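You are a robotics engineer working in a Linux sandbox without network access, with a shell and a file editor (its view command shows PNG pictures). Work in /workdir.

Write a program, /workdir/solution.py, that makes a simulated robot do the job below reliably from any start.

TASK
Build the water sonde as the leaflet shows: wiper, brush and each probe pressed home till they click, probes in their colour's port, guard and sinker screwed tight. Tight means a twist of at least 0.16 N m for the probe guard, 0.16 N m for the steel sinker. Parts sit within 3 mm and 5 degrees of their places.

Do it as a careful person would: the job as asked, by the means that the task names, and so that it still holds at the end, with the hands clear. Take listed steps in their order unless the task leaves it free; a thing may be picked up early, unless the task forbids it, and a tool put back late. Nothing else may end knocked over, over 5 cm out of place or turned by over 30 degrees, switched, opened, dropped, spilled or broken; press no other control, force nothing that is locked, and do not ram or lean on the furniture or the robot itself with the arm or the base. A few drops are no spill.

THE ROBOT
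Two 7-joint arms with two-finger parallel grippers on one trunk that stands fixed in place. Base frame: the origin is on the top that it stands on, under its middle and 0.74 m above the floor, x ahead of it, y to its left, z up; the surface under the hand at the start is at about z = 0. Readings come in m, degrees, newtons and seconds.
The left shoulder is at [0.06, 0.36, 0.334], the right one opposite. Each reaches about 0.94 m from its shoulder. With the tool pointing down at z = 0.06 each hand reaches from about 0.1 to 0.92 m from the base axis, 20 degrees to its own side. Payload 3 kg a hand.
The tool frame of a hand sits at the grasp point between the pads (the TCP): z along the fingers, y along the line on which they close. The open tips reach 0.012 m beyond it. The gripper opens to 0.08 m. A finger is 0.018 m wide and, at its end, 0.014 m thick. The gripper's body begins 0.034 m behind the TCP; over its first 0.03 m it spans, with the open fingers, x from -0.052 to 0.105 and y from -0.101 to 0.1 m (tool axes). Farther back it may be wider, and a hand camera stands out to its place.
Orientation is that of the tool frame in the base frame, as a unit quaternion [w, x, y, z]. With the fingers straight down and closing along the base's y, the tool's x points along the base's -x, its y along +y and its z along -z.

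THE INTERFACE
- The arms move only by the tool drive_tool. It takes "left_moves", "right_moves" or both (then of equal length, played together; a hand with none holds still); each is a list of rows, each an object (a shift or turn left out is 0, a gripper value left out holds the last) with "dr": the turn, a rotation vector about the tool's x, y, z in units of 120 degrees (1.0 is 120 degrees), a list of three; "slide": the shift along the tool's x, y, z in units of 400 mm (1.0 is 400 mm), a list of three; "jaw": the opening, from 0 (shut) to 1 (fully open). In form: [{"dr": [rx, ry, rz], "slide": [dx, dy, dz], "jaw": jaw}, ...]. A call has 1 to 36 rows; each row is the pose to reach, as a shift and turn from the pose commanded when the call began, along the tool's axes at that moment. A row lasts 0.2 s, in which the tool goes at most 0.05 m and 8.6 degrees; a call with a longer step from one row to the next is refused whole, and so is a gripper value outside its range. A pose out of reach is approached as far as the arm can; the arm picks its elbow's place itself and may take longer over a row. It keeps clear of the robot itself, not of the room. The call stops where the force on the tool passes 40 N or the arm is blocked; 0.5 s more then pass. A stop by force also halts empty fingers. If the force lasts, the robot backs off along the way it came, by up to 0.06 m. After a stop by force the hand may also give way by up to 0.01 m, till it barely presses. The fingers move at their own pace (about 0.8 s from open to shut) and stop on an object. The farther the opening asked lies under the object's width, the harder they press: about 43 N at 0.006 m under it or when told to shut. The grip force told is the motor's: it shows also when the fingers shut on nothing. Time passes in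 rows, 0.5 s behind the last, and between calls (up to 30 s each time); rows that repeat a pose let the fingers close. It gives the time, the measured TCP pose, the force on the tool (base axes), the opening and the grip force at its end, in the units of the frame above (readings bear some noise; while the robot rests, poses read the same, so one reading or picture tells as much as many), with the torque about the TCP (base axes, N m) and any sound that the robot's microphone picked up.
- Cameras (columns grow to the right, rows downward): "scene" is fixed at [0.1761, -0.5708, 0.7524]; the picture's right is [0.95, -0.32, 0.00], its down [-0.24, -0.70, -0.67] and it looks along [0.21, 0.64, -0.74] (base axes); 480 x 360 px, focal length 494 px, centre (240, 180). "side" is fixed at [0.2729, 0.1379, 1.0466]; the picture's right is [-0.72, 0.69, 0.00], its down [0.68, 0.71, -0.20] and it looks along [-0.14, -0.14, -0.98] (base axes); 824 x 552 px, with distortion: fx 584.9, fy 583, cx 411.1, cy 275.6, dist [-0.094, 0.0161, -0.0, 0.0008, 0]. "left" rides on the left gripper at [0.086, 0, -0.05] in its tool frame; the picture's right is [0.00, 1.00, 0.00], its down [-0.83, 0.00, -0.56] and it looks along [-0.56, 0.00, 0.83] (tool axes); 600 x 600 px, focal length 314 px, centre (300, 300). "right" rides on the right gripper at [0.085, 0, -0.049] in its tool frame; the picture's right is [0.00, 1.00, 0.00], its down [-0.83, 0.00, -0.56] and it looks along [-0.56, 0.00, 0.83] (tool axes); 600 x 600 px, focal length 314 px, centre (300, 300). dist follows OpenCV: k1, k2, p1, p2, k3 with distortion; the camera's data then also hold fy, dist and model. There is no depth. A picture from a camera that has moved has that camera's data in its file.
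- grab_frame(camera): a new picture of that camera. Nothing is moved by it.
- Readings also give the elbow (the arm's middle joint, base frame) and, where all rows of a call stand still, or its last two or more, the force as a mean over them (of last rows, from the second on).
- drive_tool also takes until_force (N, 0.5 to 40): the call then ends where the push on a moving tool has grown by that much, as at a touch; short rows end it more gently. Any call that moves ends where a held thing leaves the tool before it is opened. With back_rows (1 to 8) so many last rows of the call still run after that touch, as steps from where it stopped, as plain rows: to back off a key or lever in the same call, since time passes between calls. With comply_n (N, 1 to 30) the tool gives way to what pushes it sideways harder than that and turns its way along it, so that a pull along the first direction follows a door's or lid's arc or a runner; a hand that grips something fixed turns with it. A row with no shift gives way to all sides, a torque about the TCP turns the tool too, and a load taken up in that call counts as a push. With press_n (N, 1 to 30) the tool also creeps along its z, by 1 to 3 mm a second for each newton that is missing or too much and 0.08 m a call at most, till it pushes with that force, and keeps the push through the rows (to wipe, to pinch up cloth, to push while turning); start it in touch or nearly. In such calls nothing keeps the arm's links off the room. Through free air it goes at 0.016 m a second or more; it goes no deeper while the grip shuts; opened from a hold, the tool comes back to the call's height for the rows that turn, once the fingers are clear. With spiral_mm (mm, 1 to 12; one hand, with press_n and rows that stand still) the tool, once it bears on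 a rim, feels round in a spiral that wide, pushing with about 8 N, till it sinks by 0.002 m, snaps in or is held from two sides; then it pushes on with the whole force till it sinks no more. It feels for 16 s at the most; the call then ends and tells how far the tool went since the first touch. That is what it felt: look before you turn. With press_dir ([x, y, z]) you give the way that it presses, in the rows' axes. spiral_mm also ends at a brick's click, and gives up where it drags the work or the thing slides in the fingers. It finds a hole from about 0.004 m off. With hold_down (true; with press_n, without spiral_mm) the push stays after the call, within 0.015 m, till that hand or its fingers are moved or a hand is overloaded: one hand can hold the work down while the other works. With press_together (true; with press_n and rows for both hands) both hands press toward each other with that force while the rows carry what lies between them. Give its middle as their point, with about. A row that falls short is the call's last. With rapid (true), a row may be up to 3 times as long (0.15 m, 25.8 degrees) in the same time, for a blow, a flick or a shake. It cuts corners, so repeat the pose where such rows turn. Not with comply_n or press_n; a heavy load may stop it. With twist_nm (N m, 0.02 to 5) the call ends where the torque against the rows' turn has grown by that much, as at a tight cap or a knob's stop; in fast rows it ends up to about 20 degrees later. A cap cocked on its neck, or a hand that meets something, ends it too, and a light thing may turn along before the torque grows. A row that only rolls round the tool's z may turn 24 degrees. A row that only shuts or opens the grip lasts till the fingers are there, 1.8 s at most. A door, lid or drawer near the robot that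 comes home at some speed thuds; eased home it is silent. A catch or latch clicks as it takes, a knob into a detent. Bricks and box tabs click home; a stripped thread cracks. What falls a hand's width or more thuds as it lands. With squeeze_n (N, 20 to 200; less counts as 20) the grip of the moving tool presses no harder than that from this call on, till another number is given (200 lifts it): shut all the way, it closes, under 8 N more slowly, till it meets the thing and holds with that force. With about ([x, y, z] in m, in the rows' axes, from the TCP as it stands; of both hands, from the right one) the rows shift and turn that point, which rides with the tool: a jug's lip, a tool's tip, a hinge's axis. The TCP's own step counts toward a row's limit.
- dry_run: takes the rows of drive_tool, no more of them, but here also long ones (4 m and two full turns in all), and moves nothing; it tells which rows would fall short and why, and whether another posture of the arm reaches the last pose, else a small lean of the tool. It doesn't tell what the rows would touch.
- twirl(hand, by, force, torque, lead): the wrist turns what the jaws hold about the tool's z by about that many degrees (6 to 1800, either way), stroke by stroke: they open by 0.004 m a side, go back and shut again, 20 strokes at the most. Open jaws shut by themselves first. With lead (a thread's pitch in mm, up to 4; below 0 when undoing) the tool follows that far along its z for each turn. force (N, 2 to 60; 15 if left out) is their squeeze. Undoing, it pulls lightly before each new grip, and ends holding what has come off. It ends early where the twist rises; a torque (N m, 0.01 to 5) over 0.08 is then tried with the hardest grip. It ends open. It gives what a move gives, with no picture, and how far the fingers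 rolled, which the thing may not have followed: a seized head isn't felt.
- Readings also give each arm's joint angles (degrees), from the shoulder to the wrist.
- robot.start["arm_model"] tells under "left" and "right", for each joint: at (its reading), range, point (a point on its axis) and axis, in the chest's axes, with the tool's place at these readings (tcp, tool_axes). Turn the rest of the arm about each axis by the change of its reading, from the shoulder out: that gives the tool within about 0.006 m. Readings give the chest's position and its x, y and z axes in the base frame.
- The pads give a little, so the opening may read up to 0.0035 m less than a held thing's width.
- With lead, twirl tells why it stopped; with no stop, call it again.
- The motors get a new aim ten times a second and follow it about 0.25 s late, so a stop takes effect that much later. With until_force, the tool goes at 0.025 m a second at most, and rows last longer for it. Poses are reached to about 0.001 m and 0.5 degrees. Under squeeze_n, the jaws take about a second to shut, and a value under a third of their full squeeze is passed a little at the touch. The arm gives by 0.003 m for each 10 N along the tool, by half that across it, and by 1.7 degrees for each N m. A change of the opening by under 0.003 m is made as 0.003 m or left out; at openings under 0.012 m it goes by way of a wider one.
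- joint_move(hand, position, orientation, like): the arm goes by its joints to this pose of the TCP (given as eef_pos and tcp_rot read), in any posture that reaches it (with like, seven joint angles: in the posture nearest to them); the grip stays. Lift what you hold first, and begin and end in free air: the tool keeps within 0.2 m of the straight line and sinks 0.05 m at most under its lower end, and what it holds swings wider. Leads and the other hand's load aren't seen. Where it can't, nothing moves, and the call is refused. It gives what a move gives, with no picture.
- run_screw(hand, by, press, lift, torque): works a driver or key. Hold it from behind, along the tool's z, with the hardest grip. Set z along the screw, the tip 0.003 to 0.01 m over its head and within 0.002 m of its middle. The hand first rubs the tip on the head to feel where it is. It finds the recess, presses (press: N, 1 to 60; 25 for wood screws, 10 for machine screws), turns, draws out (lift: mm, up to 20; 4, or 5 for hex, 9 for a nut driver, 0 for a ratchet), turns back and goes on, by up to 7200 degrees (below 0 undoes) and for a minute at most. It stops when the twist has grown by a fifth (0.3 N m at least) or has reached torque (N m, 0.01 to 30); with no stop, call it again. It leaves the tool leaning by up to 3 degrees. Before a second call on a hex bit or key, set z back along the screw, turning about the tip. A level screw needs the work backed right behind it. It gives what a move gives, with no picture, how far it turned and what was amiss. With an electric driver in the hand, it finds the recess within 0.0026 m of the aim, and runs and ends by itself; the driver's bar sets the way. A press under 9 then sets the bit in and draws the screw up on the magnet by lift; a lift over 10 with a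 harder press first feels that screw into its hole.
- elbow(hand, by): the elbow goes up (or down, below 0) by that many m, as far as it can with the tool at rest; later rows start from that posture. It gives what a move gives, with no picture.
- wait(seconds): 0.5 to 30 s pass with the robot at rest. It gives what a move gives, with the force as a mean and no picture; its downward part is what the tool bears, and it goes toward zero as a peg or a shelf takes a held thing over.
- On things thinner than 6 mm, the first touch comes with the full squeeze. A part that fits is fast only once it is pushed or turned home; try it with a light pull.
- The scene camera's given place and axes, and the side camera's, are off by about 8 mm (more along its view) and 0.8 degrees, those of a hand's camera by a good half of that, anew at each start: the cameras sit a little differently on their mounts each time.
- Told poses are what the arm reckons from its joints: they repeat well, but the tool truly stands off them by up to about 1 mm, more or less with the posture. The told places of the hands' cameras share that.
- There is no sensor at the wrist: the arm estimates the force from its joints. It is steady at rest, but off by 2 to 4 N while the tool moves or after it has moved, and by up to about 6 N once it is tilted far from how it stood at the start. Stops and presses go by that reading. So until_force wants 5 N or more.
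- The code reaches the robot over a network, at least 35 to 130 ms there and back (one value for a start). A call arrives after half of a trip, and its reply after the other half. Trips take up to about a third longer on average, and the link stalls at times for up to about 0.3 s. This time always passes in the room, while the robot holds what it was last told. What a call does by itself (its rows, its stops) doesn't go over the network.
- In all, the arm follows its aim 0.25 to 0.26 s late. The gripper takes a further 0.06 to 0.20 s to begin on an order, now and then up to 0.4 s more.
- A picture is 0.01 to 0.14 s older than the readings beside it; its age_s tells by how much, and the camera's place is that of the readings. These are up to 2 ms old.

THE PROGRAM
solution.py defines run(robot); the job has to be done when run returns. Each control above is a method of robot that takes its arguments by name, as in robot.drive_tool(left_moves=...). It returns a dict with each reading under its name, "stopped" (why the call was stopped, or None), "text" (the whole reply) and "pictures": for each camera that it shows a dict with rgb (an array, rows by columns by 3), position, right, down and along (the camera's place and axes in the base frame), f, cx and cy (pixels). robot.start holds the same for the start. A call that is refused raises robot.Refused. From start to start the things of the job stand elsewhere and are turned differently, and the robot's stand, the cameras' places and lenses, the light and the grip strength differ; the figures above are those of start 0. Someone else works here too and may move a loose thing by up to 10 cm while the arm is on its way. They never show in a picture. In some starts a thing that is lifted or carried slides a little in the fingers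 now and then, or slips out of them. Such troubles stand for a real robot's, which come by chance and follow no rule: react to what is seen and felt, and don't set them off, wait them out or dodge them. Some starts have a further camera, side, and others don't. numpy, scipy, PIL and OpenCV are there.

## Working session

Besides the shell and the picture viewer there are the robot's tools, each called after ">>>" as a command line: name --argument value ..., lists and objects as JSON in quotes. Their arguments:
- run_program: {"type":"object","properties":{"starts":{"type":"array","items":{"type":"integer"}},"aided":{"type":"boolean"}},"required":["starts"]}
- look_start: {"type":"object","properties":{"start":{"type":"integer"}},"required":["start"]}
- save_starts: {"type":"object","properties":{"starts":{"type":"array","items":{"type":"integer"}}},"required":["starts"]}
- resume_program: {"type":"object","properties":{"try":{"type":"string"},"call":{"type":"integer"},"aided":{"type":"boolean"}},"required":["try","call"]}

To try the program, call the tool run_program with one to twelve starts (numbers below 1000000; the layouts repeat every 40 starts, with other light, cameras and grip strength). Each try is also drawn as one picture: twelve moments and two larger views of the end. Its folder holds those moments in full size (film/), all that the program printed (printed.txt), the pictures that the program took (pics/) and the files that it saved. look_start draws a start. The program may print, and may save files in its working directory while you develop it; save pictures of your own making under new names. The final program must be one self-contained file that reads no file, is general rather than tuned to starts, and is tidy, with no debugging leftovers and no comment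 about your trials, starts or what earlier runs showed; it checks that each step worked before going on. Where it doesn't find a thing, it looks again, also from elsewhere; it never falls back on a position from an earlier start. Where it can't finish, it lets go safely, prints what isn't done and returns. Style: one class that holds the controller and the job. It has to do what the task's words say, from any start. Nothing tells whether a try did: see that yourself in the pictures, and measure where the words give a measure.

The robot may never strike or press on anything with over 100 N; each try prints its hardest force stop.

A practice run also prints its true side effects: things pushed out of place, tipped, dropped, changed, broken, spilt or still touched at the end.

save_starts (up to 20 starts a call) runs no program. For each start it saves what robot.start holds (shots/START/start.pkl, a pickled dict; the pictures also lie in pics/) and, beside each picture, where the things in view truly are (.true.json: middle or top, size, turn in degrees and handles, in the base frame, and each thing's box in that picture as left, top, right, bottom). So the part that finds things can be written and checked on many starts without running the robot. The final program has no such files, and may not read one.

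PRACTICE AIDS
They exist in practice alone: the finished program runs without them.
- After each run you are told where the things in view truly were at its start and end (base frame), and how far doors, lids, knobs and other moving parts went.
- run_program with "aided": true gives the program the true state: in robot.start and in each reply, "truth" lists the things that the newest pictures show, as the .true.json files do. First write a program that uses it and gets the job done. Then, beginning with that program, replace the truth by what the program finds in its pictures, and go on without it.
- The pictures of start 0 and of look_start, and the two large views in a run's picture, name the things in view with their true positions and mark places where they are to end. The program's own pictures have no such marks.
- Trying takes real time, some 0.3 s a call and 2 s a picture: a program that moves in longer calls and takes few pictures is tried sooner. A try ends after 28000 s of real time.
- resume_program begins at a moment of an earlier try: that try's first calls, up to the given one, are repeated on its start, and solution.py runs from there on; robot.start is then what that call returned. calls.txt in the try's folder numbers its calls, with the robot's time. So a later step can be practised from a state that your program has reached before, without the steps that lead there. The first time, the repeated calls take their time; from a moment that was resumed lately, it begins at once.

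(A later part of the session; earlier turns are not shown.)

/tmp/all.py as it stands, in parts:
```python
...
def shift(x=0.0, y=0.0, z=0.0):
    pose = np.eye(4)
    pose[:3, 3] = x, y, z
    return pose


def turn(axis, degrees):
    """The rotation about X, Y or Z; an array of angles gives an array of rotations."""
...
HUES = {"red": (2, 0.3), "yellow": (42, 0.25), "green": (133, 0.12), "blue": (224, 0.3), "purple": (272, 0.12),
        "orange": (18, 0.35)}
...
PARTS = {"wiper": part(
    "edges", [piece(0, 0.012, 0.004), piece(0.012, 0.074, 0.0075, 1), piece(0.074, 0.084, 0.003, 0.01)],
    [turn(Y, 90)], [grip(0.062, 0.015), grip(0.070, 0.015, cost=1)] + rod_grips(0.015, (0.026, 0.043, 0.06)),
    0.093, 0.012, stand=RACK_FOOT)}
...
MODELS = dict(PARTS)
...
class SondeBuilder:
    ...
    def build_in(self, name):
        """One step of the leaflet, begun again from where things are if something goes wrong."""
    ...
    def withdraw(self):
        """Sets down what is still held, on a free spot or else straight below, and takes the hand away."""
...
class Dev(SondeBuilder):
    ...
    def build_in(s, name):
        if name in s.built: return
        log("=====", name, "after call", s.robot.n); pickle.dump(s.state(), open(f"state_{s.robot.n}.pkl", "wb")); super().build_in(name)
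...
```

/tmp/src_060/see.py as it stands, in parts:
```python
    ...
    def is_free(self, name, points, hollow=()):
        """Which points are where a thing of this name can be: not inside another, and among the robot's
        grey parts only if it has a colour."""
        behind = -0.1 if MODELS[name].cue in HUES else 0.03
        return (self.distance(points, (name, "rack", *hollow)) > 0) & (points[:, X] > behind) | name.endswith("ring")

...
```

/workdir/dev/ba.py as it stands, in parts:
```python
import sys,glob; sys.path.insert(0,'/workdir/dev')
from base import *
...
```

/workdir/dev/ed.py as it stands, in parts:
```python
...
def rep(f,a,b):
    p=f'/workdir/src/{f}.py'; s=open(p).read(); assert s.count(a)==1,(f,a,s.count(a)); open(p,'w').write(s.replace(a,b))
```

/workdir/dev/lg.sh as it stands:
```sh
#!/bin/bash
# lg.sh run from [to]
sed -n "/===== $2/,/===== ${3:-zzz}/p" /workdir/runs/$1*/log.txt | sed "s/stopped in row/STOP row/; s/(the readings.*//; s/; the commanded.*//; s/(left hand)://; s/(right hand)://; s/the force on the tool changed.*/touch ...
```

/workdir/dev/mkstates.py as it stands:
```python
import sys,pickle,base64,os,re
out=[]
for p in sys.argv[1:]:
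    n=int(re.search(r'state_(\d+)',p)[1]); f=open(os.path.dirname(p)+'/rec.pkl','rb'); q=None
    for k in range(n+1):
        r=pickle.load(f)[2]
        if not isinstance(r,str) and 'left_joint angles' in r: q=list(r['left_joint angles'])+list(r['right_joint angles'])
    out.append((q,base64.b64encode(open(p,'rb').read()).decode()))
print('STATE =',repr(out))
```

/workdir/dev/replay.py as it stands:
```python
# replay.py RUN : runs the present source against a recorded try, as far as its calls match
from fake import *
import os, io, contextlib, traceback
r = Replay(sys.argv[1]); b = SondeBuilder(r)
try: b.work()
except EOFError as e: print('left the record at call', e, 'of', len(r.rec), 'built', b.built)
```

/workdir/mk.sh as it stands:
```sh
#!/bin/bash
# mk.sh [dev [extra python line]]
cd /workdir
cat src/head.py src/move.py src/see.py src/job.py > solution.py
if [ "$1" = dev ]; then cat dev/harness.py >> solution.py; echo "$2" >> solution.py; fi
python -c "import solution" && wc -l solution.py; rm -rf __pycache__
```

```bash
cd /workdir; cat > /tmp/e1.py <<'EOF'
import sys; sys.path.insert(0,'/workdir/dev')
from ed import *
rep('see','''        """Which points are where a thing of this name can be: not inside another, and among the robot's
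        grey parts only if it has a colour."""
        behind = -0.1 if MODELS[name].cue in HUES else 0.03''','''        """Which points are where a thing of this name can be: not inside another, and among the robot's
        grey parts only if it is known by more than its edges."""
        behind = 0.03 if MODELS[name].cue == "edges" else -0.1''')
EOF
/tmp/py /tmp/e1.py; sed -n 256,264p src/see.py; ls runs/062_start383; cat rs.sh; time /tmp/py /workdir/dev/replay.py 060_start352 | tail -15
```

```text
                       for level in (PLATE, RACK_TOP, COLLAR, HEAD)], axis=0)

    def is_free(self, name, points, hollow=()):
        """Which points are where a thing of this name can be: not inside another, and among the robot's
        grey parts only if it is known by more than its edges."""
        behind = 0.03 if MODELS[name].cue == "edges" else -0.1
        return (self.distance(points, (name, "rack", *hollow)) > 0) & (points[:, X] > behind) | name.endswith("ring")

    def plausible(self, name, pose):
calls.txt
film
film.png
log.txt
pics
printed.txt
rec.pkl
solution.py
state_102.pkl
state_120.pkl
state_136.pkl
state_152.pkl
state_188.pkl
state_52.pkl
state_69.pkl
state_86.pkl
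#!/bin/bash
# rs.sh state.pkl... [script.py]
cd /workdir; ./mk.sh dev; python dev/mkstates.py $(printf "%s\n" "$@" | grep pkl$) >> solution.py; for a in "$@"; do [[ $a == *.py ]] && cat $a >> solution.py; done; true
The sonde is built.
real	0m57.356s
user	0m57.829s
sys	0m0.252s
```

```bash
cd /workdir; ./rs.sh runs/062_start383/state_188.pkl; sed -n 185,225p runs/062_start383/calls.txt | cut -c1-150; cat dev/from.sh; cat dev/harness.py | head -120
```

```text
1637 solution.py
185 329.7 s drive_tool
186 331.2 s drive_tool
187 332.1 s drive_tool
188 332.2 s grab_frame
189 338.0 s dry_run
190 341.4 s drive_tool
191 341.5 s grab_frame
192 341.7 s dry_run
193 343.2 s drive_tool
194 343.3 s grab_frame
195 346.5 s drive_tool
196 350.2 s joint_move
197 350.3 s dry_run
198 350.4 s dry_run
199 358.0 s elbow
200 358.8 s drive_tool
201 364.0 s joint_move
202 364.1 s dry_run
203 365.9 s drive_tool
204 366.0 s grab_frame
205 366.2 s dry_run
206 367.8 s drive_tool
207 367.9 s grab_frame
208 374.9 s drive_tool
209 378.0 s joint_move
210 378.8 s drive_tool
211 384.4 s joint_move
212 384.5 s dry_run
213 387.6 s drive_tool
214 387.7 s grab_frame
215 389.0 s drive_tool
216 390.8 s drive_tool
217 392.9 s drive_tool
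218 394.1 s drive_tool
219 395.4 s drive_tool
220 396.6 s drive_tool
221 397.8 s drive_tool
222 406.2 s drive_tool
223 410.1 s joint_move
224 410.3 s dry_run
225 412.8 s drive_tool
#!/bin/bash
# from.sh survey_state.pkl part [hand] [fallen] [steps]: dev build that goes on with this part, all earlier ones being built
cd /workdir; ./mk.sh dev; python dev/mkstates.py $1 >> solution.py
cat >> solution.py <<F
def SCRIPT(b):
    b.hand = "${3:-right}"
    names = list(PARTS); k = names.index("$2")
    for n in names[:k]: b.built.append(n); b.note(n, b.home(n, list(b.seats)[-1]))
    if ${4:-0}: b.rests["$2"] = PARTS["$2"].rests; b.lost.add("$2")
    ${6:-pass}
    for n in names[k:k + ${5:-9}]: b.build_in(n)
F


# ======================================================================= development harness
import pickle, time, traceback
np.set_printoptions(precision=4, suppress=True, linewidth=220)
TRUE = {"wiper": "wiper motor", "red probe": "conductivity probe", "yellow probe": "oxygen probe", "green probe": "turbidity probe",
        "blue probe": "acidity probe", "purple probe": "nitrate probe", "brush": "wiper brush", "guard": "probe guard", "sinker": "steel sinker"}
LOG = None
def log(*a):
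    if LOG: print(*a, file=LOG, flush=True)
    else: print(*a)

class Recorder:
    def __init__(s, robot):
        s.r, s.start, s.Refused, s.n, s.truth = robot, robot.start, robot.Refused, 0, {}
        s.f = open("rec.pkl", "wb"); s.save("start", {}, robot.start)
    def save(s, name, kw, reply):
        reply = dict(reply)
        for t in reply.get("truth") or []: s.truth[t["name"]] = t
        reply["pictures"] = {c: dict(p, rgb=cv2.imencode(".png", p["rgb"])[1]) for c, p in (reply.get("pictures") or {}).items() if c in SHOULDERS}
        pickle.dump((name, kw, reply), s.f); s.f.flush()
    def __getattr__(s, name):
        def call(**kw):
            s.n += 1
            try: l = getattr(s.r, name)(**kw)
            except s.Refused as e:
                log(f"  #{s.n} {name} REFUSED {e}"); pickle.dump((name, kw, str(e)), s.f); raise
            s.save(name, kw, l)
            h = kw.get("hand") or ("left" if "left_moves" in kw else "right")
            if name in ("drive_tool", "joint_move", "elbow"):
                known = ("time", "left_", "right_", "chest", "left j", "right j", "stops so", "truth", "head pan")
                extra = [x[:200] for x in l["text"].split("\n") if not x.startswith(known)]
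                opt = {k: v for k, v in kw.items() if not k.endswith("moves") and k not in ("press_dir", "hand", "position", "orientation", "like")}
                f = lambda k, d: " ".join(f"{v:.{d}f}" for v in l[h + k])
                log(f"  #{s.n} t{l['time']} {h[0]} {len(kw.get(h + '_moves', ''))or 'JM'} {opt or ''} p[{f('_eef_pos', 4)}] F[{f('_force', 0)}] Tz{l[h + '_wrist_torque'][2]:.2f} g{l[h + '_finger_gap']} q[{f('_joint angles', 0)}]", *extra)
            elif name == "dry_run" and "short" in l["text"]: log(f"  #{s.n} dry", l["text"][:300])
            return l
        return call

class Dev(SondeBuilder):
    def err(s, name, pose):
        t = s.robot.truth.get(TRUE.get(name))
        if not t or pose is None: return ""
        e = (place(pose, (0, 0, PARTS[name].pieces[-1].top / 2)) - t["centre"]) * 1e3
        return f"err[{e[0]:.1f} {e[1]:.1f} {e[2]:.1f}] yaw {bearing(pose[:2, X] if pose[Z, Z] > .9 else pose[:2, Z]):.1f} true {t['yaw']} tilt {t['tilt']}"
    def look(s):
        v = super().look(); v.n = s.robot.n; return v
    def note(s, name, pose):
        super().note(name, pose); log("note", name, pose[:3, 3], s.err(name, pose))
    def fit(s, name, pose, views, reach, *a, **kw):
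        r, p = super().fit(name, pose, views, reach, *a, **kw)
        if (len(a) == 3) or kw or reach == 0.004 and len(views) == 1 and name == 'brush': log("held" if a else "hover", name, f"#{views[0].n} r{r:.2f} d", (p - pose)[:3, 3].round(4) * 1e3, s.err(name, p))
        return r, p
    def find(s, name, views, *a):
        r, p = super().find(name, views, *a)
        if "ring" not in name: log("find", name, [v.n for v in views], f"r{r:.2f}", s.err(name, p))
        return r, p
    def calibrate(s, rings):
        super().calibrate(rings); c = s.corrections[s.hand]; p = s.things["sonde"]
        log("calib", s.hand, c[:3, 3].round(4) * 1e3, spin_of(c).round(2), "sonde", p[:2, 3], round(bearing(p[:2, X]), 2), {k: round(bearing(v[:2, 3])) for k, v in s.ports.items()})
    def plan(s, name, goals=None):
        t = time.time(); p = super().plan(name, goals)
        log("plan", name, len(goals or ""), p and f"{p.hand} tilt {p.grasp.tilt} w {p.grasp.grip.width} skew {p.grasp.grip.skew} cost {p.cost:.1f}", f"{time.time() - t:.1f}s"); return p
    def recover(s):
        log("RECOVER"); super().recover()
    def build_in(s, name):
        if name in s.built: return
        log("=====", name, "after call", s.robot.n); pickle.dump(s.state(), open(f"state_{s.robot.n}.pkl", "wb")); super().build_in(name)
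    def state(s):
        return {k: v for k, v in s.__dict__.items() if k not in ("robot", "reply", "troubles")}
    def survey(s):
        if STATE: return
        super().survey()
        if ONLY_SURVEY: print("lost", s.lost); raise RuntimeError("survey only")

ONLY_SURVEY, STATE, SCRIPT, DEBUG = False, None, None, False
def run(robot):
    global LOG
    LOG = open("log.txt", "w")
    if STATE:
        import base64
        q = np.r_[robot.start["left_joint angles"], robot.start["right_joint angles"]]; state = min(STATE, key=lambda s: norm(q - s[0]))[1]
        b = Dev.__new__(Dev); b.__dict__.update(pickle.loads(base64.b64decode(state)), robot=Recorder(robot), reply=robot.start, troubles=(RuntimeError, ValueError, cv2.error, robot.Refused))
        b.__dict__.setdefault("failures", []); b.bumps = b.setbacks = 0; b.cage_grips = []; b.refused = []; b.__dict__.setdefault("waiting", []); b.__dict__.setdefault("rests", {n: [m.rests[DELIVERED.get(n, 0)]] for n, m in PARTS.items()})
    else: b = Dev(Recorder(robot))
    try: SCRIPT(b) if SCRIPT else b.work()
    except Exception: print(traceback.format_exc()[-900:])
    print("time", b.reply["time"])
```

```bash
cd /workdir; W=170 dev/lg.sh 062_start383 guard 2>/dev/null | sed -n 1,60p | cut -c1-170 | grep -n -E "#21[5-9]|#22[0-3]|RECOVER|Trouble|note|plan" | head -30
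```

```text
2:plan sinker 0 right tilt -12 w 0.042 skew 0 cost 3.0 14.1s
6:note guard [ 0.0708 -0.2202  0.0421] err[-0.0 0.6 -0.9] yaw 52.2 true 135.0 tilt 90
7:plan guard 0 None 0.0s
8:plan guard 3 right tilt 80 w 0.0315 skew 0 cost 11.7 1.0s
13:RECOVER
14:plan sinker 0 right tilt -12 w 0.042 skew 0 cost 3.0 5.7s
21:note guard [ 0.0713 -0.2199  0.0421] err[0.4 0.9 -0.9] yaw 52.3 true 135.0 tilt 90
22:plan guard 0 None 0.0s
23:plan guard 3 right tilt 55 w 0.0125 skew 0 cost 12.7 1.9s
24:plan guard 9 left tilt -92 w 0.0125 skew 0 cost 8.1 1.9s
31:  #215 t389.0 l 3  p[0.1141 -0.1628 0.1302] F[1 -0 1] Tz0.04 g0.0288 q[11 57 77 126 -68 64 -1]
32:  #216 t390.8 l 6 {uf: 8} p[0.1149 -0.1637 0.1106] F[1 -1 0] Tz0.16 g0.0288 q[12 58 75 125 -70 63 0]
33:  #217 t392.9 l 8 {uf: 8} p[0.1143 -0.1635 0.0801] F[1 0 1] Tz0.14 g0.0288 q[14 60 71 125 -73 60 2]
34:  #218 t394.1 l 1  p[0.1143 -0.1635 0.0802] F[1 0 1] Tz0.15 g0.0125 q[14 60 71 125 -73 60 2]
35:  #219 t395.4 l 2  p[0.1144 -0.1631 0.1299] F[1 -1 1] Tz-0.07 g0.0 q[10 57 77 126 -68 64 -0] STOP row 2  the held thing left the tool
36:RECOVER
37:note guard [ 0.0706 -0.2199  0.0918] err[35.6 10.0 48.8] yaw 52.4 true 144.0 tilt 91
38:  #220 t396.6 l 1  p[0.1144 -0.1631 0.1298] F[1 -1 1] Tz-0.07 g0.0199 q[11 57 77 126 -68 64 -0]
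39:  #221 t397.8 l 3  p[0.1143 -0.1629 0.2296] F[1 -0 -2] Tz-0.04 g0.0199 q[4 53 91 124 -58 72 -4]
40:plan sinker 0 left tilt -12 w 0.042 skew 0 cost 3.3 7.0s
41:  #222 t406.2 l 7  p[0.2530 -0.1136 0.4511] F[0 1 -0] Tz-0.11 g0.0199 q[-14 52 114 107 -47 99 -24]
42:  #223 t410.1 l JM  p[0.2464 -0.0668 0.4500] F[2 -2 0] Tz-0.05 g0.0199 q[58 -9 9 109 -2 92 -18]
52:note guard [ 0.4557 -0.134   0.    ] err[444.7 1.0 22.5] yaw 0.0 true 145.0 tilt 90
```

```bash
cd /workdir; cat > /tmp/s383.py <<'EOF'
def SCRIPT(b):
    b.hand = "left"; b.held = None
    b.rests["guard"] = PARTS["guard"].rests; b.lost.add("guard")
    b.things["guard"] = shift(0.0706, -0.2199, 0.0918) @ turn(Z, 52.4) @ turn(Y, 90)
    for n in ("guard", "sinker"): b.build_in(n)
    b.withdraw()
EOF
./rs.sh runs/062_start383/state_188.pkl /tmp/s383.py
```

```text
1637 solution.py
```

>>> resume_program --try "062_start383" --call 221 --aided true

```text
start 383: the program ran to its end; ended at 714 s after 201 calls; force stops 0; side effects: none; picture: runs/063_start383/film.png
truly, at the start (base frame, m): wiper motor middle [0.252, 0.1, 0.052], turned -69.0 degrees; acidity probe middle [0.281, 0.164, 0.047], turned -69.0 degrees; conductivity probe middle [0.216, 0.193, 0.047], turned -69.0 degrees; oxygen probe middle [0.298, 0.117, 0.047], turned -69.0 degrees; turbidity probe middle [0.234, 0.146, 0.047], turned -69.0 degrees; nitrate probe middle [0.263, 0.211, 0.047], turned -69.0 degrees; wiper brush middle [0.352, -0.053, 0.008], turned 61.0 degrees; probe guard middle [0.111, -0.169, 0.043], turned 135.0 degrees; steel sinker middle [0.361, -0.181, 0.011], turned 40.0 degrees; leaflet middle [0.549, 0.018, 0.133], turned -92.0 degrees; probe block middle [0.257, 0.155, 0.011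], turned -69.0 degrees; bleed knob middle [0.34, 0.41, 0.01], turned -90.0 degrees; extraction cartridge middle [0.245, 0.391, 0.047], turned -90.0 degrees; extraction cartridge middle [0.245, 0.437, 0.047], turned -90.0 degrees; vacuum gauge middle [0.35, 0.5, 0.017], turned -90.0 degrees
truly, at the end (base frame, m): wiper motor middle [0.24, -0.05, 0.135], turned 103.0 degrees; acidity probe middle [0.211, -0.05, 0.13], turned 168.0 degrees; conductivity probe middle [0.231, -0.077, 0.13], turned -149.0 degrees; oxygen probe middle [0.264, -0.067, 0.13], turned -27.0 degrees; turbidity probe middle [0.264, -0.033, 0.13], turned -44.0 degrees; nitrate probe middle [0.231, -0.023, 0.13], turned 38.0 degrees; wiper brush middle [0.24, -0.05, 0.176], turned 90.0 degrees; probe guard middle [0.24, -0.05, 0.161], turned 180.0 degrees; steel sinker middle [0.24, -0.05, 0.225], turned 150.0 degrees
time 714.1
```

```bash
cd /workdir; cat runs/063_start383/printed.txt | tail -5; grep -c leant runs/063_start383/log.txt; awk 'length>120' src/*.py; python -m pyflakes --version 2>/dev/null; ./mk.sh; python -m pyflakes solution.py 2>/dev/null; grep -n -i -E "debug|trial|todo|start [0-9]|truth|pickle|open\(" solution.py
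```

```text
time 714.1
0
1548 solution.py
645:        def match(trial):
647:            polygons = [(weight, polygon(outline)) for weight, outline in self.outlines(view, model, trial)]
671:        return lambda trial: sum(match(trial) for match in matchers) / max(shown, min(len(views), 1.5))
```

View /workdir/runs/063_start383/film.png

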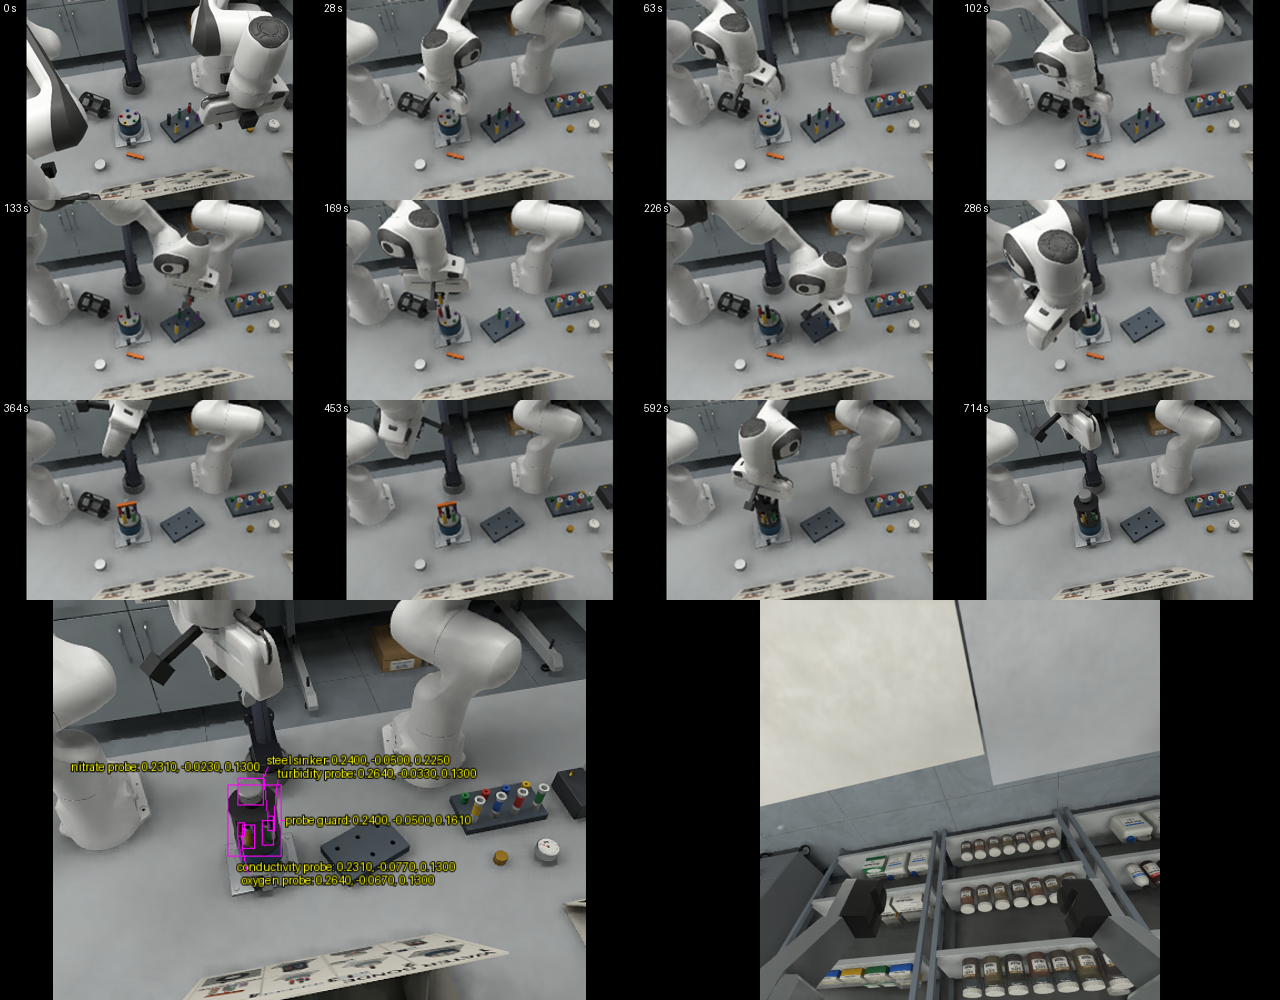

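```bash
cd /workdir; sed -i 's/\btrial\b/moved/g' src/see.py; grep -n "moved" src/see.py; awk 'length>120' src/*.py; ./mk.sh; rm -rf /tmp/src_064; cp -r src /tmp/src_064; /tmp/py /workdir/dev/replay.py 060_start352 | tail -2; ./mk.sh; tail -5 solution.py
```

```text
141:        def match(moved):
143:            polygons = [(weight, polygon(outline)) for weight, outline in self.outlines(view, model, moved)]
167:        return lambda moved: sum(match(moved) for match in matchers) / max(shown, min(len(views), 1.5))
186:        def moved(values):
192:            return stiffness * (values @ values) - rate(moved(values))
202:        return -result.fun, moved(values)
1548 solution.py
The sonde is built.
1548 solution.py
        self.withdraw()


def run(robot):
    SondeBuilder(robot).work()
```

>>> run_program --starts '[404,405,406,407,408,409,410,411,412,413,414,415]'

```text
start 404: the program ran to its end; ended at 610 s after 368 calls; force stops 0; side effects: none; picture: runs/064_start404/film.png
truly, at the start (base frame, m): wiper motor middle [0.265, 0.188, 0.052], turned -87.0 degrees; acidity probe middle [0.312, 0.24, 0.047], turned -87.0 degrees; conductivity probe middle [0.26, 0.288, 0.047], turned -87.0 degrees; oxygen probe middle [0.315, 0.19, 0.047], turned -87.0 degrees; turbidity probe middle [0.263, 0.238, 0.047], turned -87.0 degrees; nitrate probe middle [0.31, 0.29, 0.047], turned -87.0 degrees; wiper brush middle [0.292, -0.291, 0.008], turned 155.0 degrees; probe guard middle [0.185, -0.171, 0.043], turned 20.0 degrees; steel sinker middle [0.376, -0.227, 0.011], turned 84.0 degrees; leaflet middle [0.511, 0.036, 0.133], turned -97.0 degrees; probe block middle [0.287, 0.239, 0.011], turned -87.0 degrees; extraction cartridge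 middle [0.295, 0.441, 0.047], turned -90.0 degrees; bleed knob middle [0.39, 0.46, 0.01], turned -90.0 degrees; extraction cartridge middle [0.295, 0.487, 0.047], turned -90.0 degrees; flow valve middle [0.245, 0.441, 0.025], turned -90.0 degrees; vacuum gauge middle [0.4, 0.55, 0.017], turned -90.0 degrees
truly, at the end (base frame, m): wiper motor middle [0.29, 0.0, 0.135], turned -114.0 degrees; acidity probe middle [0.261, 0.0, 0.13], turned -15.0 degrees; conductivity probe middle [0.281, -0.028, 0.13], turned -150.0 degrees; oxygen probe middle [0.314, -0.017, 0.13], turned -32.0 degrees; turbidity probe middle [0.313, 0.017, 0.13], turned -51.0 degrees; nitrate probe middle [0.281, 0.027, 0.13], turned -114.0 degrees; wiper brush middle [0.29, -0.001, 0.176], turned -90.0 degrees; probe guard middle [0.29, 0.0, 0.161], turned 91.0 degrees; steel sinker middle [0.29, 0.0, 0.225], turned -44.0 degrees; leaflet middle [0.511, 0.036, 0.133], turned -97.0 degrees
Trouble with the sinker: it slipped out of the fingers
The sonde is built.

start 405: the program ran to its end; ended at 1038 s after 618 calls; force stops 0; side effects: none; picture: runs/064_start405/film.png
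truly, at the start (base frame, m): wiper motor middle [0.22, 0.108, 0.052], turned -72.0 degrees; acidity probe middle [0.252, 0.171, 0.047], turned -72.0 degrees; conductivity probe middle [0.189, 0.204, 0.047], turned -72.0 degrees; oxygen probe middle [0.267, 0.123, 0.047], turned -72.0 degrees; turbidity probe middle [0.205, 0.156, 0.047], turned -72.0 degrees; nitrate probe middle [0.237, 0.219, 0.047], turned -72.0 degrees; wiper brush middle [0.385, 0.193, 0.008], turned 69.0 degrees; probe guard middle [0.239, -0.183, 0.043], turned -26.0 degrees; steel sinker middle [0.419, -0.259, 0.011], turned 99.0 degrees; leaflet middle [0.552, 0.097, 0.133], turned -85.0 degrees; bleed knob middle [0.39, 0.46, 0.01], turned -90.0 degrees; extraction cartridge middle [0.295, 0.441, 0.047], turned -90.0 degrees; extraction cartridge middle [0.295, 0.487, 0.047], turned -90.0 degrees; vacuum gauge middle [0.4, 0.55, 0.017], turned -90.0 degrees; extraction cartridge middle [0.295, 0.533, 0.047], turned -90.0 degrees; flow valve middle [0.245, 0.441, 0.025], turned -90.0 degrees
truly, at the end (base frame, m): wiper motor middle [0.29, 0.0, 0.135], turned 172.0 degrees; acidity probe middle [0.262, -0.001, 0.13], turned -69.0 degrees; conductivity probe middle [0.281, -0.028, 0.13], turned -152.0 degrees; oxygen probe middle [0.313, -0.017, 0.13], turned 119.0 degrees; turbidity probe middle [0.314, 0.017, 0.13], turned -53.0 degrees; nitrate probe middle [0.281, 0.027, 0.13], turned -81.0 degrees; wiper brush middle [0.29, 0.0, 0.176], turned -90.0 degrees; probe guard middle [0.29, 0.0, 0.161], turned -162.0 degrees; steel sinker middle [0.29, 0.0, 0.225], turned 38.0 degrees; leaflet middle [0.604, 0.74, 0.133], turned -90.0 degrees
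Trouble with the blue probe: it slipped out of the fingers
Trouble with the blue probe: it slipped out of the fingers
Trouble with the guard: it slipped out of the fingers
Trouble with the sinker: it slipped out of the fingers
The sonde is built.

start 406: the program ran to its end; ended at 1214 s after 610 calls; force stops 0; side effects: none; picture: runs/064_start406/film.png
truly, at the start (base frame, m): wiper motor middle [0.259, 0.1, 0.052], turned -110.0 degrees; acidity probe middle [0.323, 0.13, 0.047], turned -110.0 degrees; conductivity probe middle [0.293, 0.194, 0.047], turned -110.0 degrees; oxygen probe middle [0.306, 0.083, 0.047], turned -110.0 degrees; turbidity probe middle [0.276, 0.147, 0.047], turned -110.0 degrees; nitrate probe middle [0.34, 0.177, 0.047], turned -110.0 degrees; wiper brush middle [0.323, -0.185, 0.008], turned 162.0 degrees; probe guard middle [0.223, -0.332, 0.043], turned -3.0 degrees; steel sinker middle [0.135, -0.025, 0.011], turned 33.0 degrees; leaflet middle [0.527, 0.017, 0.133], turned -99.0 degrees; bleed knob middle [0.34, 0.41, 0.01], turned -90.0 degrees
truly, at the end (base frame, m): wiper motor middle [0.24, -0.05, 0.135], turned 168.0 degrees; acidity probe middle [0.211, -0.05, 0.13], turned 160.0 degrees; conductivity probe middle [0.231, -0.078, 0.13], turned -155.0 degrees; oxygen probe middle [0.263, -0.067, 0.13], turned -21.0 degrees; turbidity probe middle [0.263, -0.033, 0.13], turned 142.0 degrees; nitrate probe middle [0.231, -0.023, 0.13], turned -1.0 degrees; wiper brush middle [0.241, -0.05, 0.176], turned 90.0 degrees; probe guard middle [0.24, -0.05, 0.161], turned 140.0 degrees; steel sinker middle [0.162, -0.005, 0.021], turned -169.0 degrees; leaflet middle [0.554, 0.69, 0.133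], turned -90.0 degrees
Trouble with the brush: it is not where it was
Trouble with the guard: it slipped out of the fingers
Trouble with the sinker: it slipped out of the fingers
Trouble with the sinker: there is no way to take it
Trouble with the sinker: there is no way to take it
Trouble with the sinker: there is no way to take it
Trouble with the sinker: there is no way to take it
Trouble with the sinker: there is no way to take it
Trouble with the sinker: there is no way to take it
Trouble with the sinker: there is no way to take it
Trouble with the sinker: there is no way to take it
Trouble with the sinker: there is no way to take it
Stopped (sinker: there is no way to take it). Not built in: sinker

start 407: the program ran to its end; ended at 646 s after 372 calls; force stops 0; side effects: none; picture: runs/064_start407/film.png
truly, at the start (base frame, m): wiper motor middle [0.171, -0.014, 0.052], turned -67.0 degrees; acidity probe middle [0.198, 0.051, 0.047], turned -67.0 degrees; conductivity probe middle [0.133, 0.078, 0.047], turned -67.0 degrees; oxygen probe middle [0.217, 0.005, 0.047], turned -67.0 degrees; turbidity probe middle [0.152, 0.032, 0.047], turned -67.0 degrees; nitrate probe middle [0.179, 0.097, 0.047], turned -67.0 degrees; wiper brush middle [0.333, 0.088, 0.008], turned 81.0 degrees; probe guard middle [0.413, -0.393, 0.043], turned -99.0 degrees; steel sinker middle [0.199, -0.17, 0.011], turned 120.0 degrees; leaflet middle [0.577, -0.067, 0.133], turned -85.0 degrees; bleed knob middle [0.39, 0.36, 0.01], turned -90.0 degrees
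truly, at the end (base frame, m): wiper motor middle [0.29, -0.1, 0.135], turned -59.0 degrees; acidity probe middle [0.261, -0.1, 0.13], turned 155.0 degrees; conductivity probe middle [0.281, -0.128, 0.13], turned -69.0 degrees; oxygen probe middle [0.314, -0.117, 0.13], turned 140.0 degrees; turbidity probe middle [0.313, -0.083, 0.13], turned -51.0 degrees; nitrate probe middle [0.281, -0.073, 0.13], turned 176.0 degrees; wiper brush middle [0.29, -0.1, 0.176], turned 90.0 degrees; probe guard middle [0.29, -0.1, 0.161], turned 24.0 degrees; steel sinker middle [0.29, -0.1, 0.225], turned -36.0 degrees
The sonde is built.

start 408: the program ran to its end; ended at 661 s after 402 calls; force stops 0; side effects: none; picture: runs/064_start408/film.png
truly, at the start (base frame, m): wiper motor middle [0.199, 0.227, 0.052], turned -120.0 degrees; acidity probe middle [0.268, 0.245, 0.047], turned -120.0 degrees; conductivity probe middle [0.249, 0.314, 0.047], turned -120.0 degrees; oxygen probe middle [0.243, 0.202, 0.047], turned -120.0 degrees; turbidity probe middle [0.224, 0.27, 0.047], turned -120.0 degrees; nitrate probe middle [0.292, 0.289, 0.047], turned -120.0 degrees; wiper brush middle [0.327, -0.224, 0.008], turned -29.0 degrees; probe guard middle [0.144, -0.006, 0.043], turned -147.0 degrees; steel sinker middle [0.493, -0.222, 0.011], turned -131.0 degrees; leaflet middle [0.541, 0.048, 0.133], turned -88.0 degrees
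truly, at the end (base frame, m): wiper motor middle [0.29, 0.0, 0.135], turned -110.0 degrees; acidity probe middle [0.261, 0.0, 0.13], turned -20.0 degrees; conductivity probe middle [0.281, -0.028, 0.13], turned -161.0 degrees; oxygen probe middle [0.314, -0.017, 0.13], turned -21.0 degrees; turbidity probe middle [0.314, 0.017, 0.13], turned -39.0 degrees; nitrate probe middle [0.281, 0.028, 0.13], turned -148.0 degrees; wiper brush middle [0.29, 0.0, 0.176], turned -90.0 degrees; probe guard middle [0.29, 0.0, 0.161], turned 144.0 degrees; steel sinker middle [0.29, 0.0, 0.225], turned -60.0 degrees; leaflet middle [0.604, 0.74, 0.133], turned -90.0 degrees; leaflet middle [0.541, 0.048, 0.133], turned -88.0 degrees
Trouble with the guard: the fingers missed it
The sonde is built.

start 409: the program ran to its end; ended at 580 s after 364 calls; force stops 1, the hardest at 40 N; side effects: none; picture: runs/064_start409/film.png
truly, at the start (base frame, m): wiper motor middle [0.269, -0.404, 0.052], turned -74.0 degrees; acidity probe middle [0.303, -0.342, 0.047], turned -74.0 degrees; conductivity probe middle [0.241, -0.308, 0.047], turned -74.0 degrees; oxygen probe middle [0.317, -0.39, 0.047], turned -74.0 degrees; turbidity probe middle [0.255, -0.356, 0.047], turned -74.0 degrees; nitrate probe middle [0.289, -0.294, 0.047], turned -74.0 degrees; wiper brush middle [0.383, -0.382, 0.008], turned -70.0 degrees; probe guard middle [0.403, -0.688, 0.043], turned -82.0 degrees; steel sinker middle [0.248, -0.694, 0.011], turned 115.0 degrees; leaflet middle [0.604, -0.55, 0.133], turned -90.0 degrees; vacuum gauge middle [0.4, 0.0, 0.017], turned -90.0 degrees; bleed knob middle [0.39, -0.09, 0.01], turned -90.0 degrees; extraction cartridge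 middle [0.295, -0.063, 0.047], turned -90.0 degrees; extraction cartridge middle [0.295, -0.017, 0.047], turned -90.0 degrees; extraction cartridge middle [0.295, -0.109, 0.047], turned -90.0 degrees; extraction cartridge middle [0.295, 0.029, 0.047], turned -90.0 degrees
truly, at the end (base frame, m): wiper motor middle [0.29, -0.55, 0.135], turned -108.0 degrees; acidity probe middle [0.261, -0.55, 0.13], turned -92.0 degrees; conductivity probe middle [0.281, -0.578, 0.13], turned 160.0 degrees; oxygen probe middle [0.313, -0.567, 0.13], turned -65.0 degrees; turbidity probe middle [0.313, -0.533, 0.13], turned -47.0 degrees; nitrate probe middle [0.281, -0.522, 0.13], turned 160.0 degrees; wiper brush middle [0.29, -0.55, 0.176], turned -90.0 degrees; probe guard middle [0.29, -0.55, 0.161], turned -159.0 degrees; steel sinker middle [0.29, -0.55, 0.225], turned 161.0 degrees
The sonde is built.

start 410: the program ran to its end; ended at 811 s after 486 calls; force stops 0; side effects: none; picture: runs/064_start410/film.png
truly, at the start (base frame, m): wiper motor middle [0.177, 0.249, 0.052], turned -120.0 degrees; acidity probe middle [0.245, 0.268, 0.047], turned -120.0 degrees; conductivity probe middle [0.226, 0.336, 0.047], turned -120.0 degrees; oxygen probe middle [0.22, 0.224, 0.047], turned -120.0 degrees; turbidity probe middle [0.201, 0.292, 0.047], turned -120.0 degrees; nitrate probe middle [0.27, 0.311, 0.047], turned -120.0 degrees; wiper brush middle [0.48, -0.291, 0.008], turned -146.0 degrees; probe guard middle [0.318, -0.115, 0.043], turned 161.0 degrees; steel sinker middle [0.193, -0.217, 0.011], turned 64.0 degrees; leaflet middle [0.483, 0.201, 0.133], turned -80.0 degrees; bleed knob middle [0.39, 0.56, 0.01], turned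 -90.0 degrees; extraction cartridge middle [0.295, 0.541, 0.047], turned -90.0 degrees; extraction cartridge middle [0.295, 0.587, 0.047], turned -90.0 degrees; vacuum gauge middle [0.4, 0.65, 0.017], turned -90.0 degrees; extraction cartridge middle [0.295, 0.633, 0.047], turned -90.0 degrees; flow valve middle [0.245, 0.541, 0.025], turned -90.0 degrees
truly, at the end (base frame, m): wiper motor middle [0.29, 0.1, 0.135], turned -145.0 degrees; acidity probe middle [0.261, 0.1, 0.13], turned 115.0 degrees; conductivity probe middle [0.281, 0.072, 0.13], turned 128.0 degrees; oxygen probe middle [0.313, 0.083, 0.13], turned -52.0 degrees; turbidity probe middle [0.313, 0.117, 0.13], turned 56.0 degrees; nitrate probe middle [0.281, 0.127, 0.13], turned 172.0 degrees; wiper brush middle [0.29, 0.1, 0.176], turned -89.0 degrees; probe guard middle [0.29, 0.1, 0.161], turned 64.0 degrees; steel sinker middle [0.29, 0.1, 0.225], turned -34.0 degrees; leaflet middle [0.483, 0.201, 0.133], turned -80.0 degrees
Trouble with the red probe: it slipped out of the fingers
Trouble with the green probe: it slipped out of the fingers
Trouble with the purple probe: it slipped out of the fingers
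The sonde is built.

start 411: the program ran to its end; ended at 571 s after 350 calls; force stops 0; side effects: none; picture: runs/064_start411/film.png
truly, at the start (base frame, m): wiper motor middle [0.335, 0.214, 0.052], turned -114.0 degrees; acidity probe middle [0.401, 0.239, 0.047], turned -114.0 degrees; conductivity probe middle [0.375, 0.305, 0.047], turned -114.0 degrees; oxygen probe middle [0.38, 0.193, 0.047], turned -114.0 degrees; turbidity probe middle [0.355, 0.259, 0.047], turned -114.0 degrees; nitrate probe middle [0.421, 0.285, 0.047], turned -114.0 degrees; wiper brush middle [0.44, 0.07, 0.008], turned -120.0 degrees; probe guard middle [0.216, -0.178, 0.043], turned 156.0 degrees; steel sinker middle [0.483, -0.193, 0.011], turned -15.0 degrees; bleed knob middle [0.39, 0.46, 0.01], turned -90.0 degrees; leaflet middle [0.586, 0.112, 0.133], turned -87.0 degrees; extraction cartridge middle [0.295, 0.441, 0.047], turned -90.0 degrees; vacuum gauge middle [0.4, 0.55, 0.017], turned -90.0 degrees; extraction cartridge middle [0.295, 0.487, 0.047], turned -90.0 degrees; probe block middle [0.378, 0.249, 0.011], turned -114.0 degrees; extraction cartridge middle [0.295, 0.533, 0.047], turned -90.0 degrees
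truly, at the end (base frame, m): wiper motor middle [0.29, 0.0, 0.135], turned 148.0 degrees; acidity probe middle [0.261, 0.0, 0.13], turned 168.0 degrees; conductivity probe middle [0.281, -0.028, 0.13], turned -149.0 degrees; oxygen probe middle [0.313, -0.017, 0.13], turned 144.0 degrees; turbidity probe middle [0.314, 0.017, 0.13], turned -44.0 degrees; nitrate probe middle [0.281, 0.027, 0.13], turned 27.0 degrees; wiper brush middle [0.29, 0.0, 0.176], turned 89.0 degrees; probe guard middle [0.29, 0.0, 0.161], turned -89.0 degrees; steel sinker middle [0.29, 0.0, 0.225], turned 83.0 degrees; leaflet middle [0.604, 0.74, 0.133], turned -90.0 degrees
The sonde is built.

start 412: the program ran to its end; ended at 607 s after 362 calls; force stops 0; side effects: none; picture: runs/064_start412/film.png
truly, at the start (base frame, m): wiper motor middle [0.233, 0.211, 0.052], turned -92.0 degrees; acidity probe middle [0.284, 0.259, 0.047], turned -92.0 degrees; conductivity probe middle [0.236, 0.311, 0.047], turned -92.0 degrees; oxygen probe middle [0.283, 0.209, 0.047], turned -92.0 degrees; turbidity probe middle [0.234, 0.261, 0.047], turned -92.0 degrees; nitrate probe middle [0.286, 0.309, 0.047], turned -92.0 degrees; wiper brush middle [0.381, -0.021, 0.008], turned 0.0 degrees; probe guard middle [0.367, -0.187, 0.043], turned 121.0 degrees; steel sinker middle [0.215, -0.268, 0.011], turned -81.0 degrees; leaflet middle [0.562, 0.137, 0.133], turned -81.0 degrees; extraction cartridge middle [0.295, 0.541, 0.047], turned -90.0 degrees; bleed knob middle [0.39, 0.56, 0.01], turned -90.0 degrees; extraction cartridge middle [0.295, 0.587, 0.047], turned -90.0 degrees; extraction cartridge middle [0.295, 0.633, 0.047], turned -90.0 degrees; vacuum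 gauge middle [0.4, 0.65, 0.017], turned -90.0 degrees; flow valve middle [0.245, 0.541, 0.025], turned -90.0 degrees
truly, at the end (base frame, m): wiper motor middle [0.29, 0.1, 0.135], turned 142.0 degrees; acidity probe middle [0.26, 0.1, 0.13], turned -3.0 degrees; conductivity probe middle [0.281, 0.072, 0.13], turned -156.0 degrees; oxygen probe middle [0.314, 0.083, 0.13], turned 159.0 degrees; turbidity probe middle [0.314, 0.117, 0.13], turned 142.0 degrees; nitrate probe middle [0.281, 0.127, 0.13], turned -119.0 degrees; wiper brush middle [0.29, 0.1, 0.176], turned -90.0 degrees; probe guard middle [0.29, 0.1, 0.161], turned 71.0 degrees; steel sinker middle [0.29, 0.1, 0.225], turned -135.0 degrees
The sonde is built.

start 413: the program ran to its end; ended at 791 s after 381 calls; force stops 0; side effects: none; picture: runs/064_start413/film.png
truly, at the start (base frame, m): wiper motor middle [0.151, 0.118, 0.052], turned -118.0 degrees; acidity probe middle [0.219, 0.138, 0.047], turned -118.0 degrees; conductivity probe middle [0.198, 0.206, 0.047], turned -118.0 degrees; oxygen probe middle [0.195, 0.094, 0.047], turned -118.0 degrees; turbidity probe middle [0.175, 0.162, 0.047], turned -118.0 degrees; nitrate probe middle [0.242, 0.182, 0.047], turned -118.0 degrees; wiper brush middle [0.372, -0.103, 0.008], turned 94.0 degrees; probe guard middle [0.171, -0.215, 0.043], turned -23.0 degrees; steel sinker middle [0.198, -0.026, 0.011], turned 47.0 degrees; leaflet middle [0.556, -0.123, 0.133], turned -105.0 degrees; bleed knob middle [0.39, 0.46, 0.01], turned -90.0 degrees; extraction cartridge middle [0.295, 0.441, 0.047], turned -90.0 degrees; extraction cartridge middle [0.295, 0.487, 0.047], turned -90.0 degrees; vacuum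 gauge middle [0.4, 0.55, 0.017], turned -90.0 degrees; extraction cartridge middle [0.295, 0.533, 0.047], turned -90.0 degrees; flow valve middle [0.245, 0.441, 0.025], turned -90.0 degrees
truly, at the end (base frame, m): wiper motor middle [0.29, 0.0, 0.135], turned 125.0 degrees; acidity probe middle [0.261, 0.0, 0.13], turned 161.0 degrees; conductivity probe middle [0.281, -0.028, 0.13], turned -144.0 degrees; oxygen probe middle [0.313, -0.017, 0.13], turned 132.0 degrees; turbidity probe middle [0.314, 0.017, 0.13], turned -37.0 degrees; nitrate probe middle [0.281, 0.027, 0.13], turned -146.0 degrees; wiper brush middle [0.29, 0.0, 0.176], turned 91.0 degrees; probe guard middle [0.527, 0.488, 0.042], turned -100.0 degrees; steel sinker middle [0.198, -0.026, 0.011], turned 47.0 degrees
Trouble with the guard: it slipped out of the fingers
Trouble with the guard: there is no way to take it
Trouble with the guard: there is no way to take it
Trouble with the guard: there is no way to take it
Trouble with the guard: there is no way to take it
Trouble with the guard: there is no way to take it
Trouble with the guard: there is no way to take it
Trouble with the guard: there is no way to take it
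Trouble with the guard: there is no way to take it
Trouble with the guard: there is no way to take it
Stopped (guard: there is no way to take it). Not built in: guard, sinker

start 414: the program ran to its end; ended at 546 s after 334 calls; force stops 0; side effects: none; picture: runs/064_start414/film.png
truly, at the start (base frame, m): wiper motor middle [0.301, -0.401, 0.052], turned -100.0 degrees; acidity probe middle [0.359, -0.361, 0.047], turned -100.0 degrees; conductivity probe middle [0.319, -0.303, 0.047], turned -100.0 degrees; oxygen probe middle [0.35, -0.41, 0.047], turned -100.0 degrees; turbidity probe middle [0.31, -0.352, 0.047], turned -100.0 degrees; nitrate probe middle [0.368, -0.312, 0.047], turned -100.0 degrees; wiper brush middle [0.433, -0.386, 0.008], turned 67.0 degrees; probe guard middle [0.231, -0.67, 0.043], turned 52.0 degrees; steel sinker middle [0.413, -0.667, 0.011], turned -64.0 degrees; probe block middle [0.334, -0.356, 0.011], turned -100.0 degrees; leaflet middle [0.604, 0.19, 0.133], turned -90.0 degrees; vacuum gauge middle [0.4, 0.0, 0.017], turned -90.0 degrees; leaflet middle [0.605, -0.519, 0.133], turned -91.0 degrees; bleed knob middle [0.39, -0.09, 0.01], turned -90.0 degrees; extraction cartridge middle [0.295, -0.017, 0.047], turned -90.0 degrees; extraction cartridge middle [0.295, -0.063, 0.047], turned -90.0 degrees
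truly, at the end (base frame, m): wiper motor middle [0.29, -0.55, 0.135], turned -89.0 degrees; acidity probe middle [0.261, -0.55, 0.13], turned -174.0 degrees; conductivity probe middle [0.281, -0.578, 0.13], turned 171.0 degrees; oxygen probe middle [0.313, -0.567, 0.13], turned -83.0 degrees; turbidity probe middle [0.313, -0.533, 0.13], turned -48.0 degrees; nitrate probe middle [0.281, -0.523, 0.13], turned -137.0 degrees; wiper brush middle [0.291, -0.55, 0.176], turned 90.0 degrees; probe guard middle [0.29, -0.55, 0.161], turned 137.0 degrees; steel sinker middle [0.29, -0.55, 0.225], turned -83.0 degrees; amber vial middle [0.345, 0.609, 0.042], turned -90.0 degrees; amber vial middle [0.345, 0.563, 0.042], turned -90.0 degrees
The sonde is built.

start 415: the program ran to its end; ended at 653 s after 378 calls; force stops 0; side effects: none; picture: runs/064_start415/film.png
truly, at the start (base frame, m): wiper motor middle [0.16, 0.164, 0.052], turned -109.0 degrees; acidity probe middle [0.223, 0.195, 0.047], turned -109.0 degrees; conductivity probe middle [0.193, 0.258, 0.047], turned -109.0 degrees; oxygen probe middle [0.207, 0.148, 0.047], turned -109.0 degrees; turbidity probe middle [0.176, 0.211, 0.047], turned -109.0 degrees; nitrate probe middle [0.24, 0.242, 0.047], turned -109.0 degrees; wiper brush middle [0.422, 0.165, 0.008], turned -144.0 degrees; probe guard middle [0.238, -0.19, 0.043], turned 122.0 degrees; steel sinker middle [0.441, -0.195, 0.011], turned 169.0 degrees; leaflet middle [0.609, 0.013, 0.133], turned -89.0 degrees; vacuum gauge middle [0.4, 0.55, 0.017], turned -90.0 degrees; bleed knob middle [0.39, 0.46, 0.01], turned -90.0 degrees; extraction cartridge middle [0.295, 0.487, 0.047], turned -90.0 degrees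; extraction cartridge middle [0.295, 0.533, 0.047], turned -90.0 degrees; extraction cartridge middle [0.295, 0.441, 0.047], turned -90.0 degrees; extraction cartridge middle [0.295, 0.579, 0.047], turned -90.0 degrees
truly, at the end (base frame, m): wiper motor middle [0.29, 0.0, 0.135], turned 16.0 degrees; acidity probe middle [0.261, 0.0, 0.13], turned 158.0 degrees; conductivity probe middle [0.281, -0.028, 0.13], turned 15.0 degrees; oxygen probe middle [0.314, -0.017, 0.13], turned -29.0 degrees; turbidity probe middle [0.314, 0.018, 0.13], turned -39.0 degrees; nitrate probe middle [0.281, 0.027, 0.13], turned -109.0 degrees; wiper brush middle [0.29, 0.0, 0.176], turned -90.0 degrees; probe guard middle [0.29, 0.0, 0.161], turned 69.0 degrees; steel sinker middle [0.29, 0.0, 0.225], turned -27.0 degrees; leaflet middle [0.604, 0.74, 0.133], turned -90.0 degrees
Trouble with the guard: it slipped out of the fingers
The sonde is built.
```

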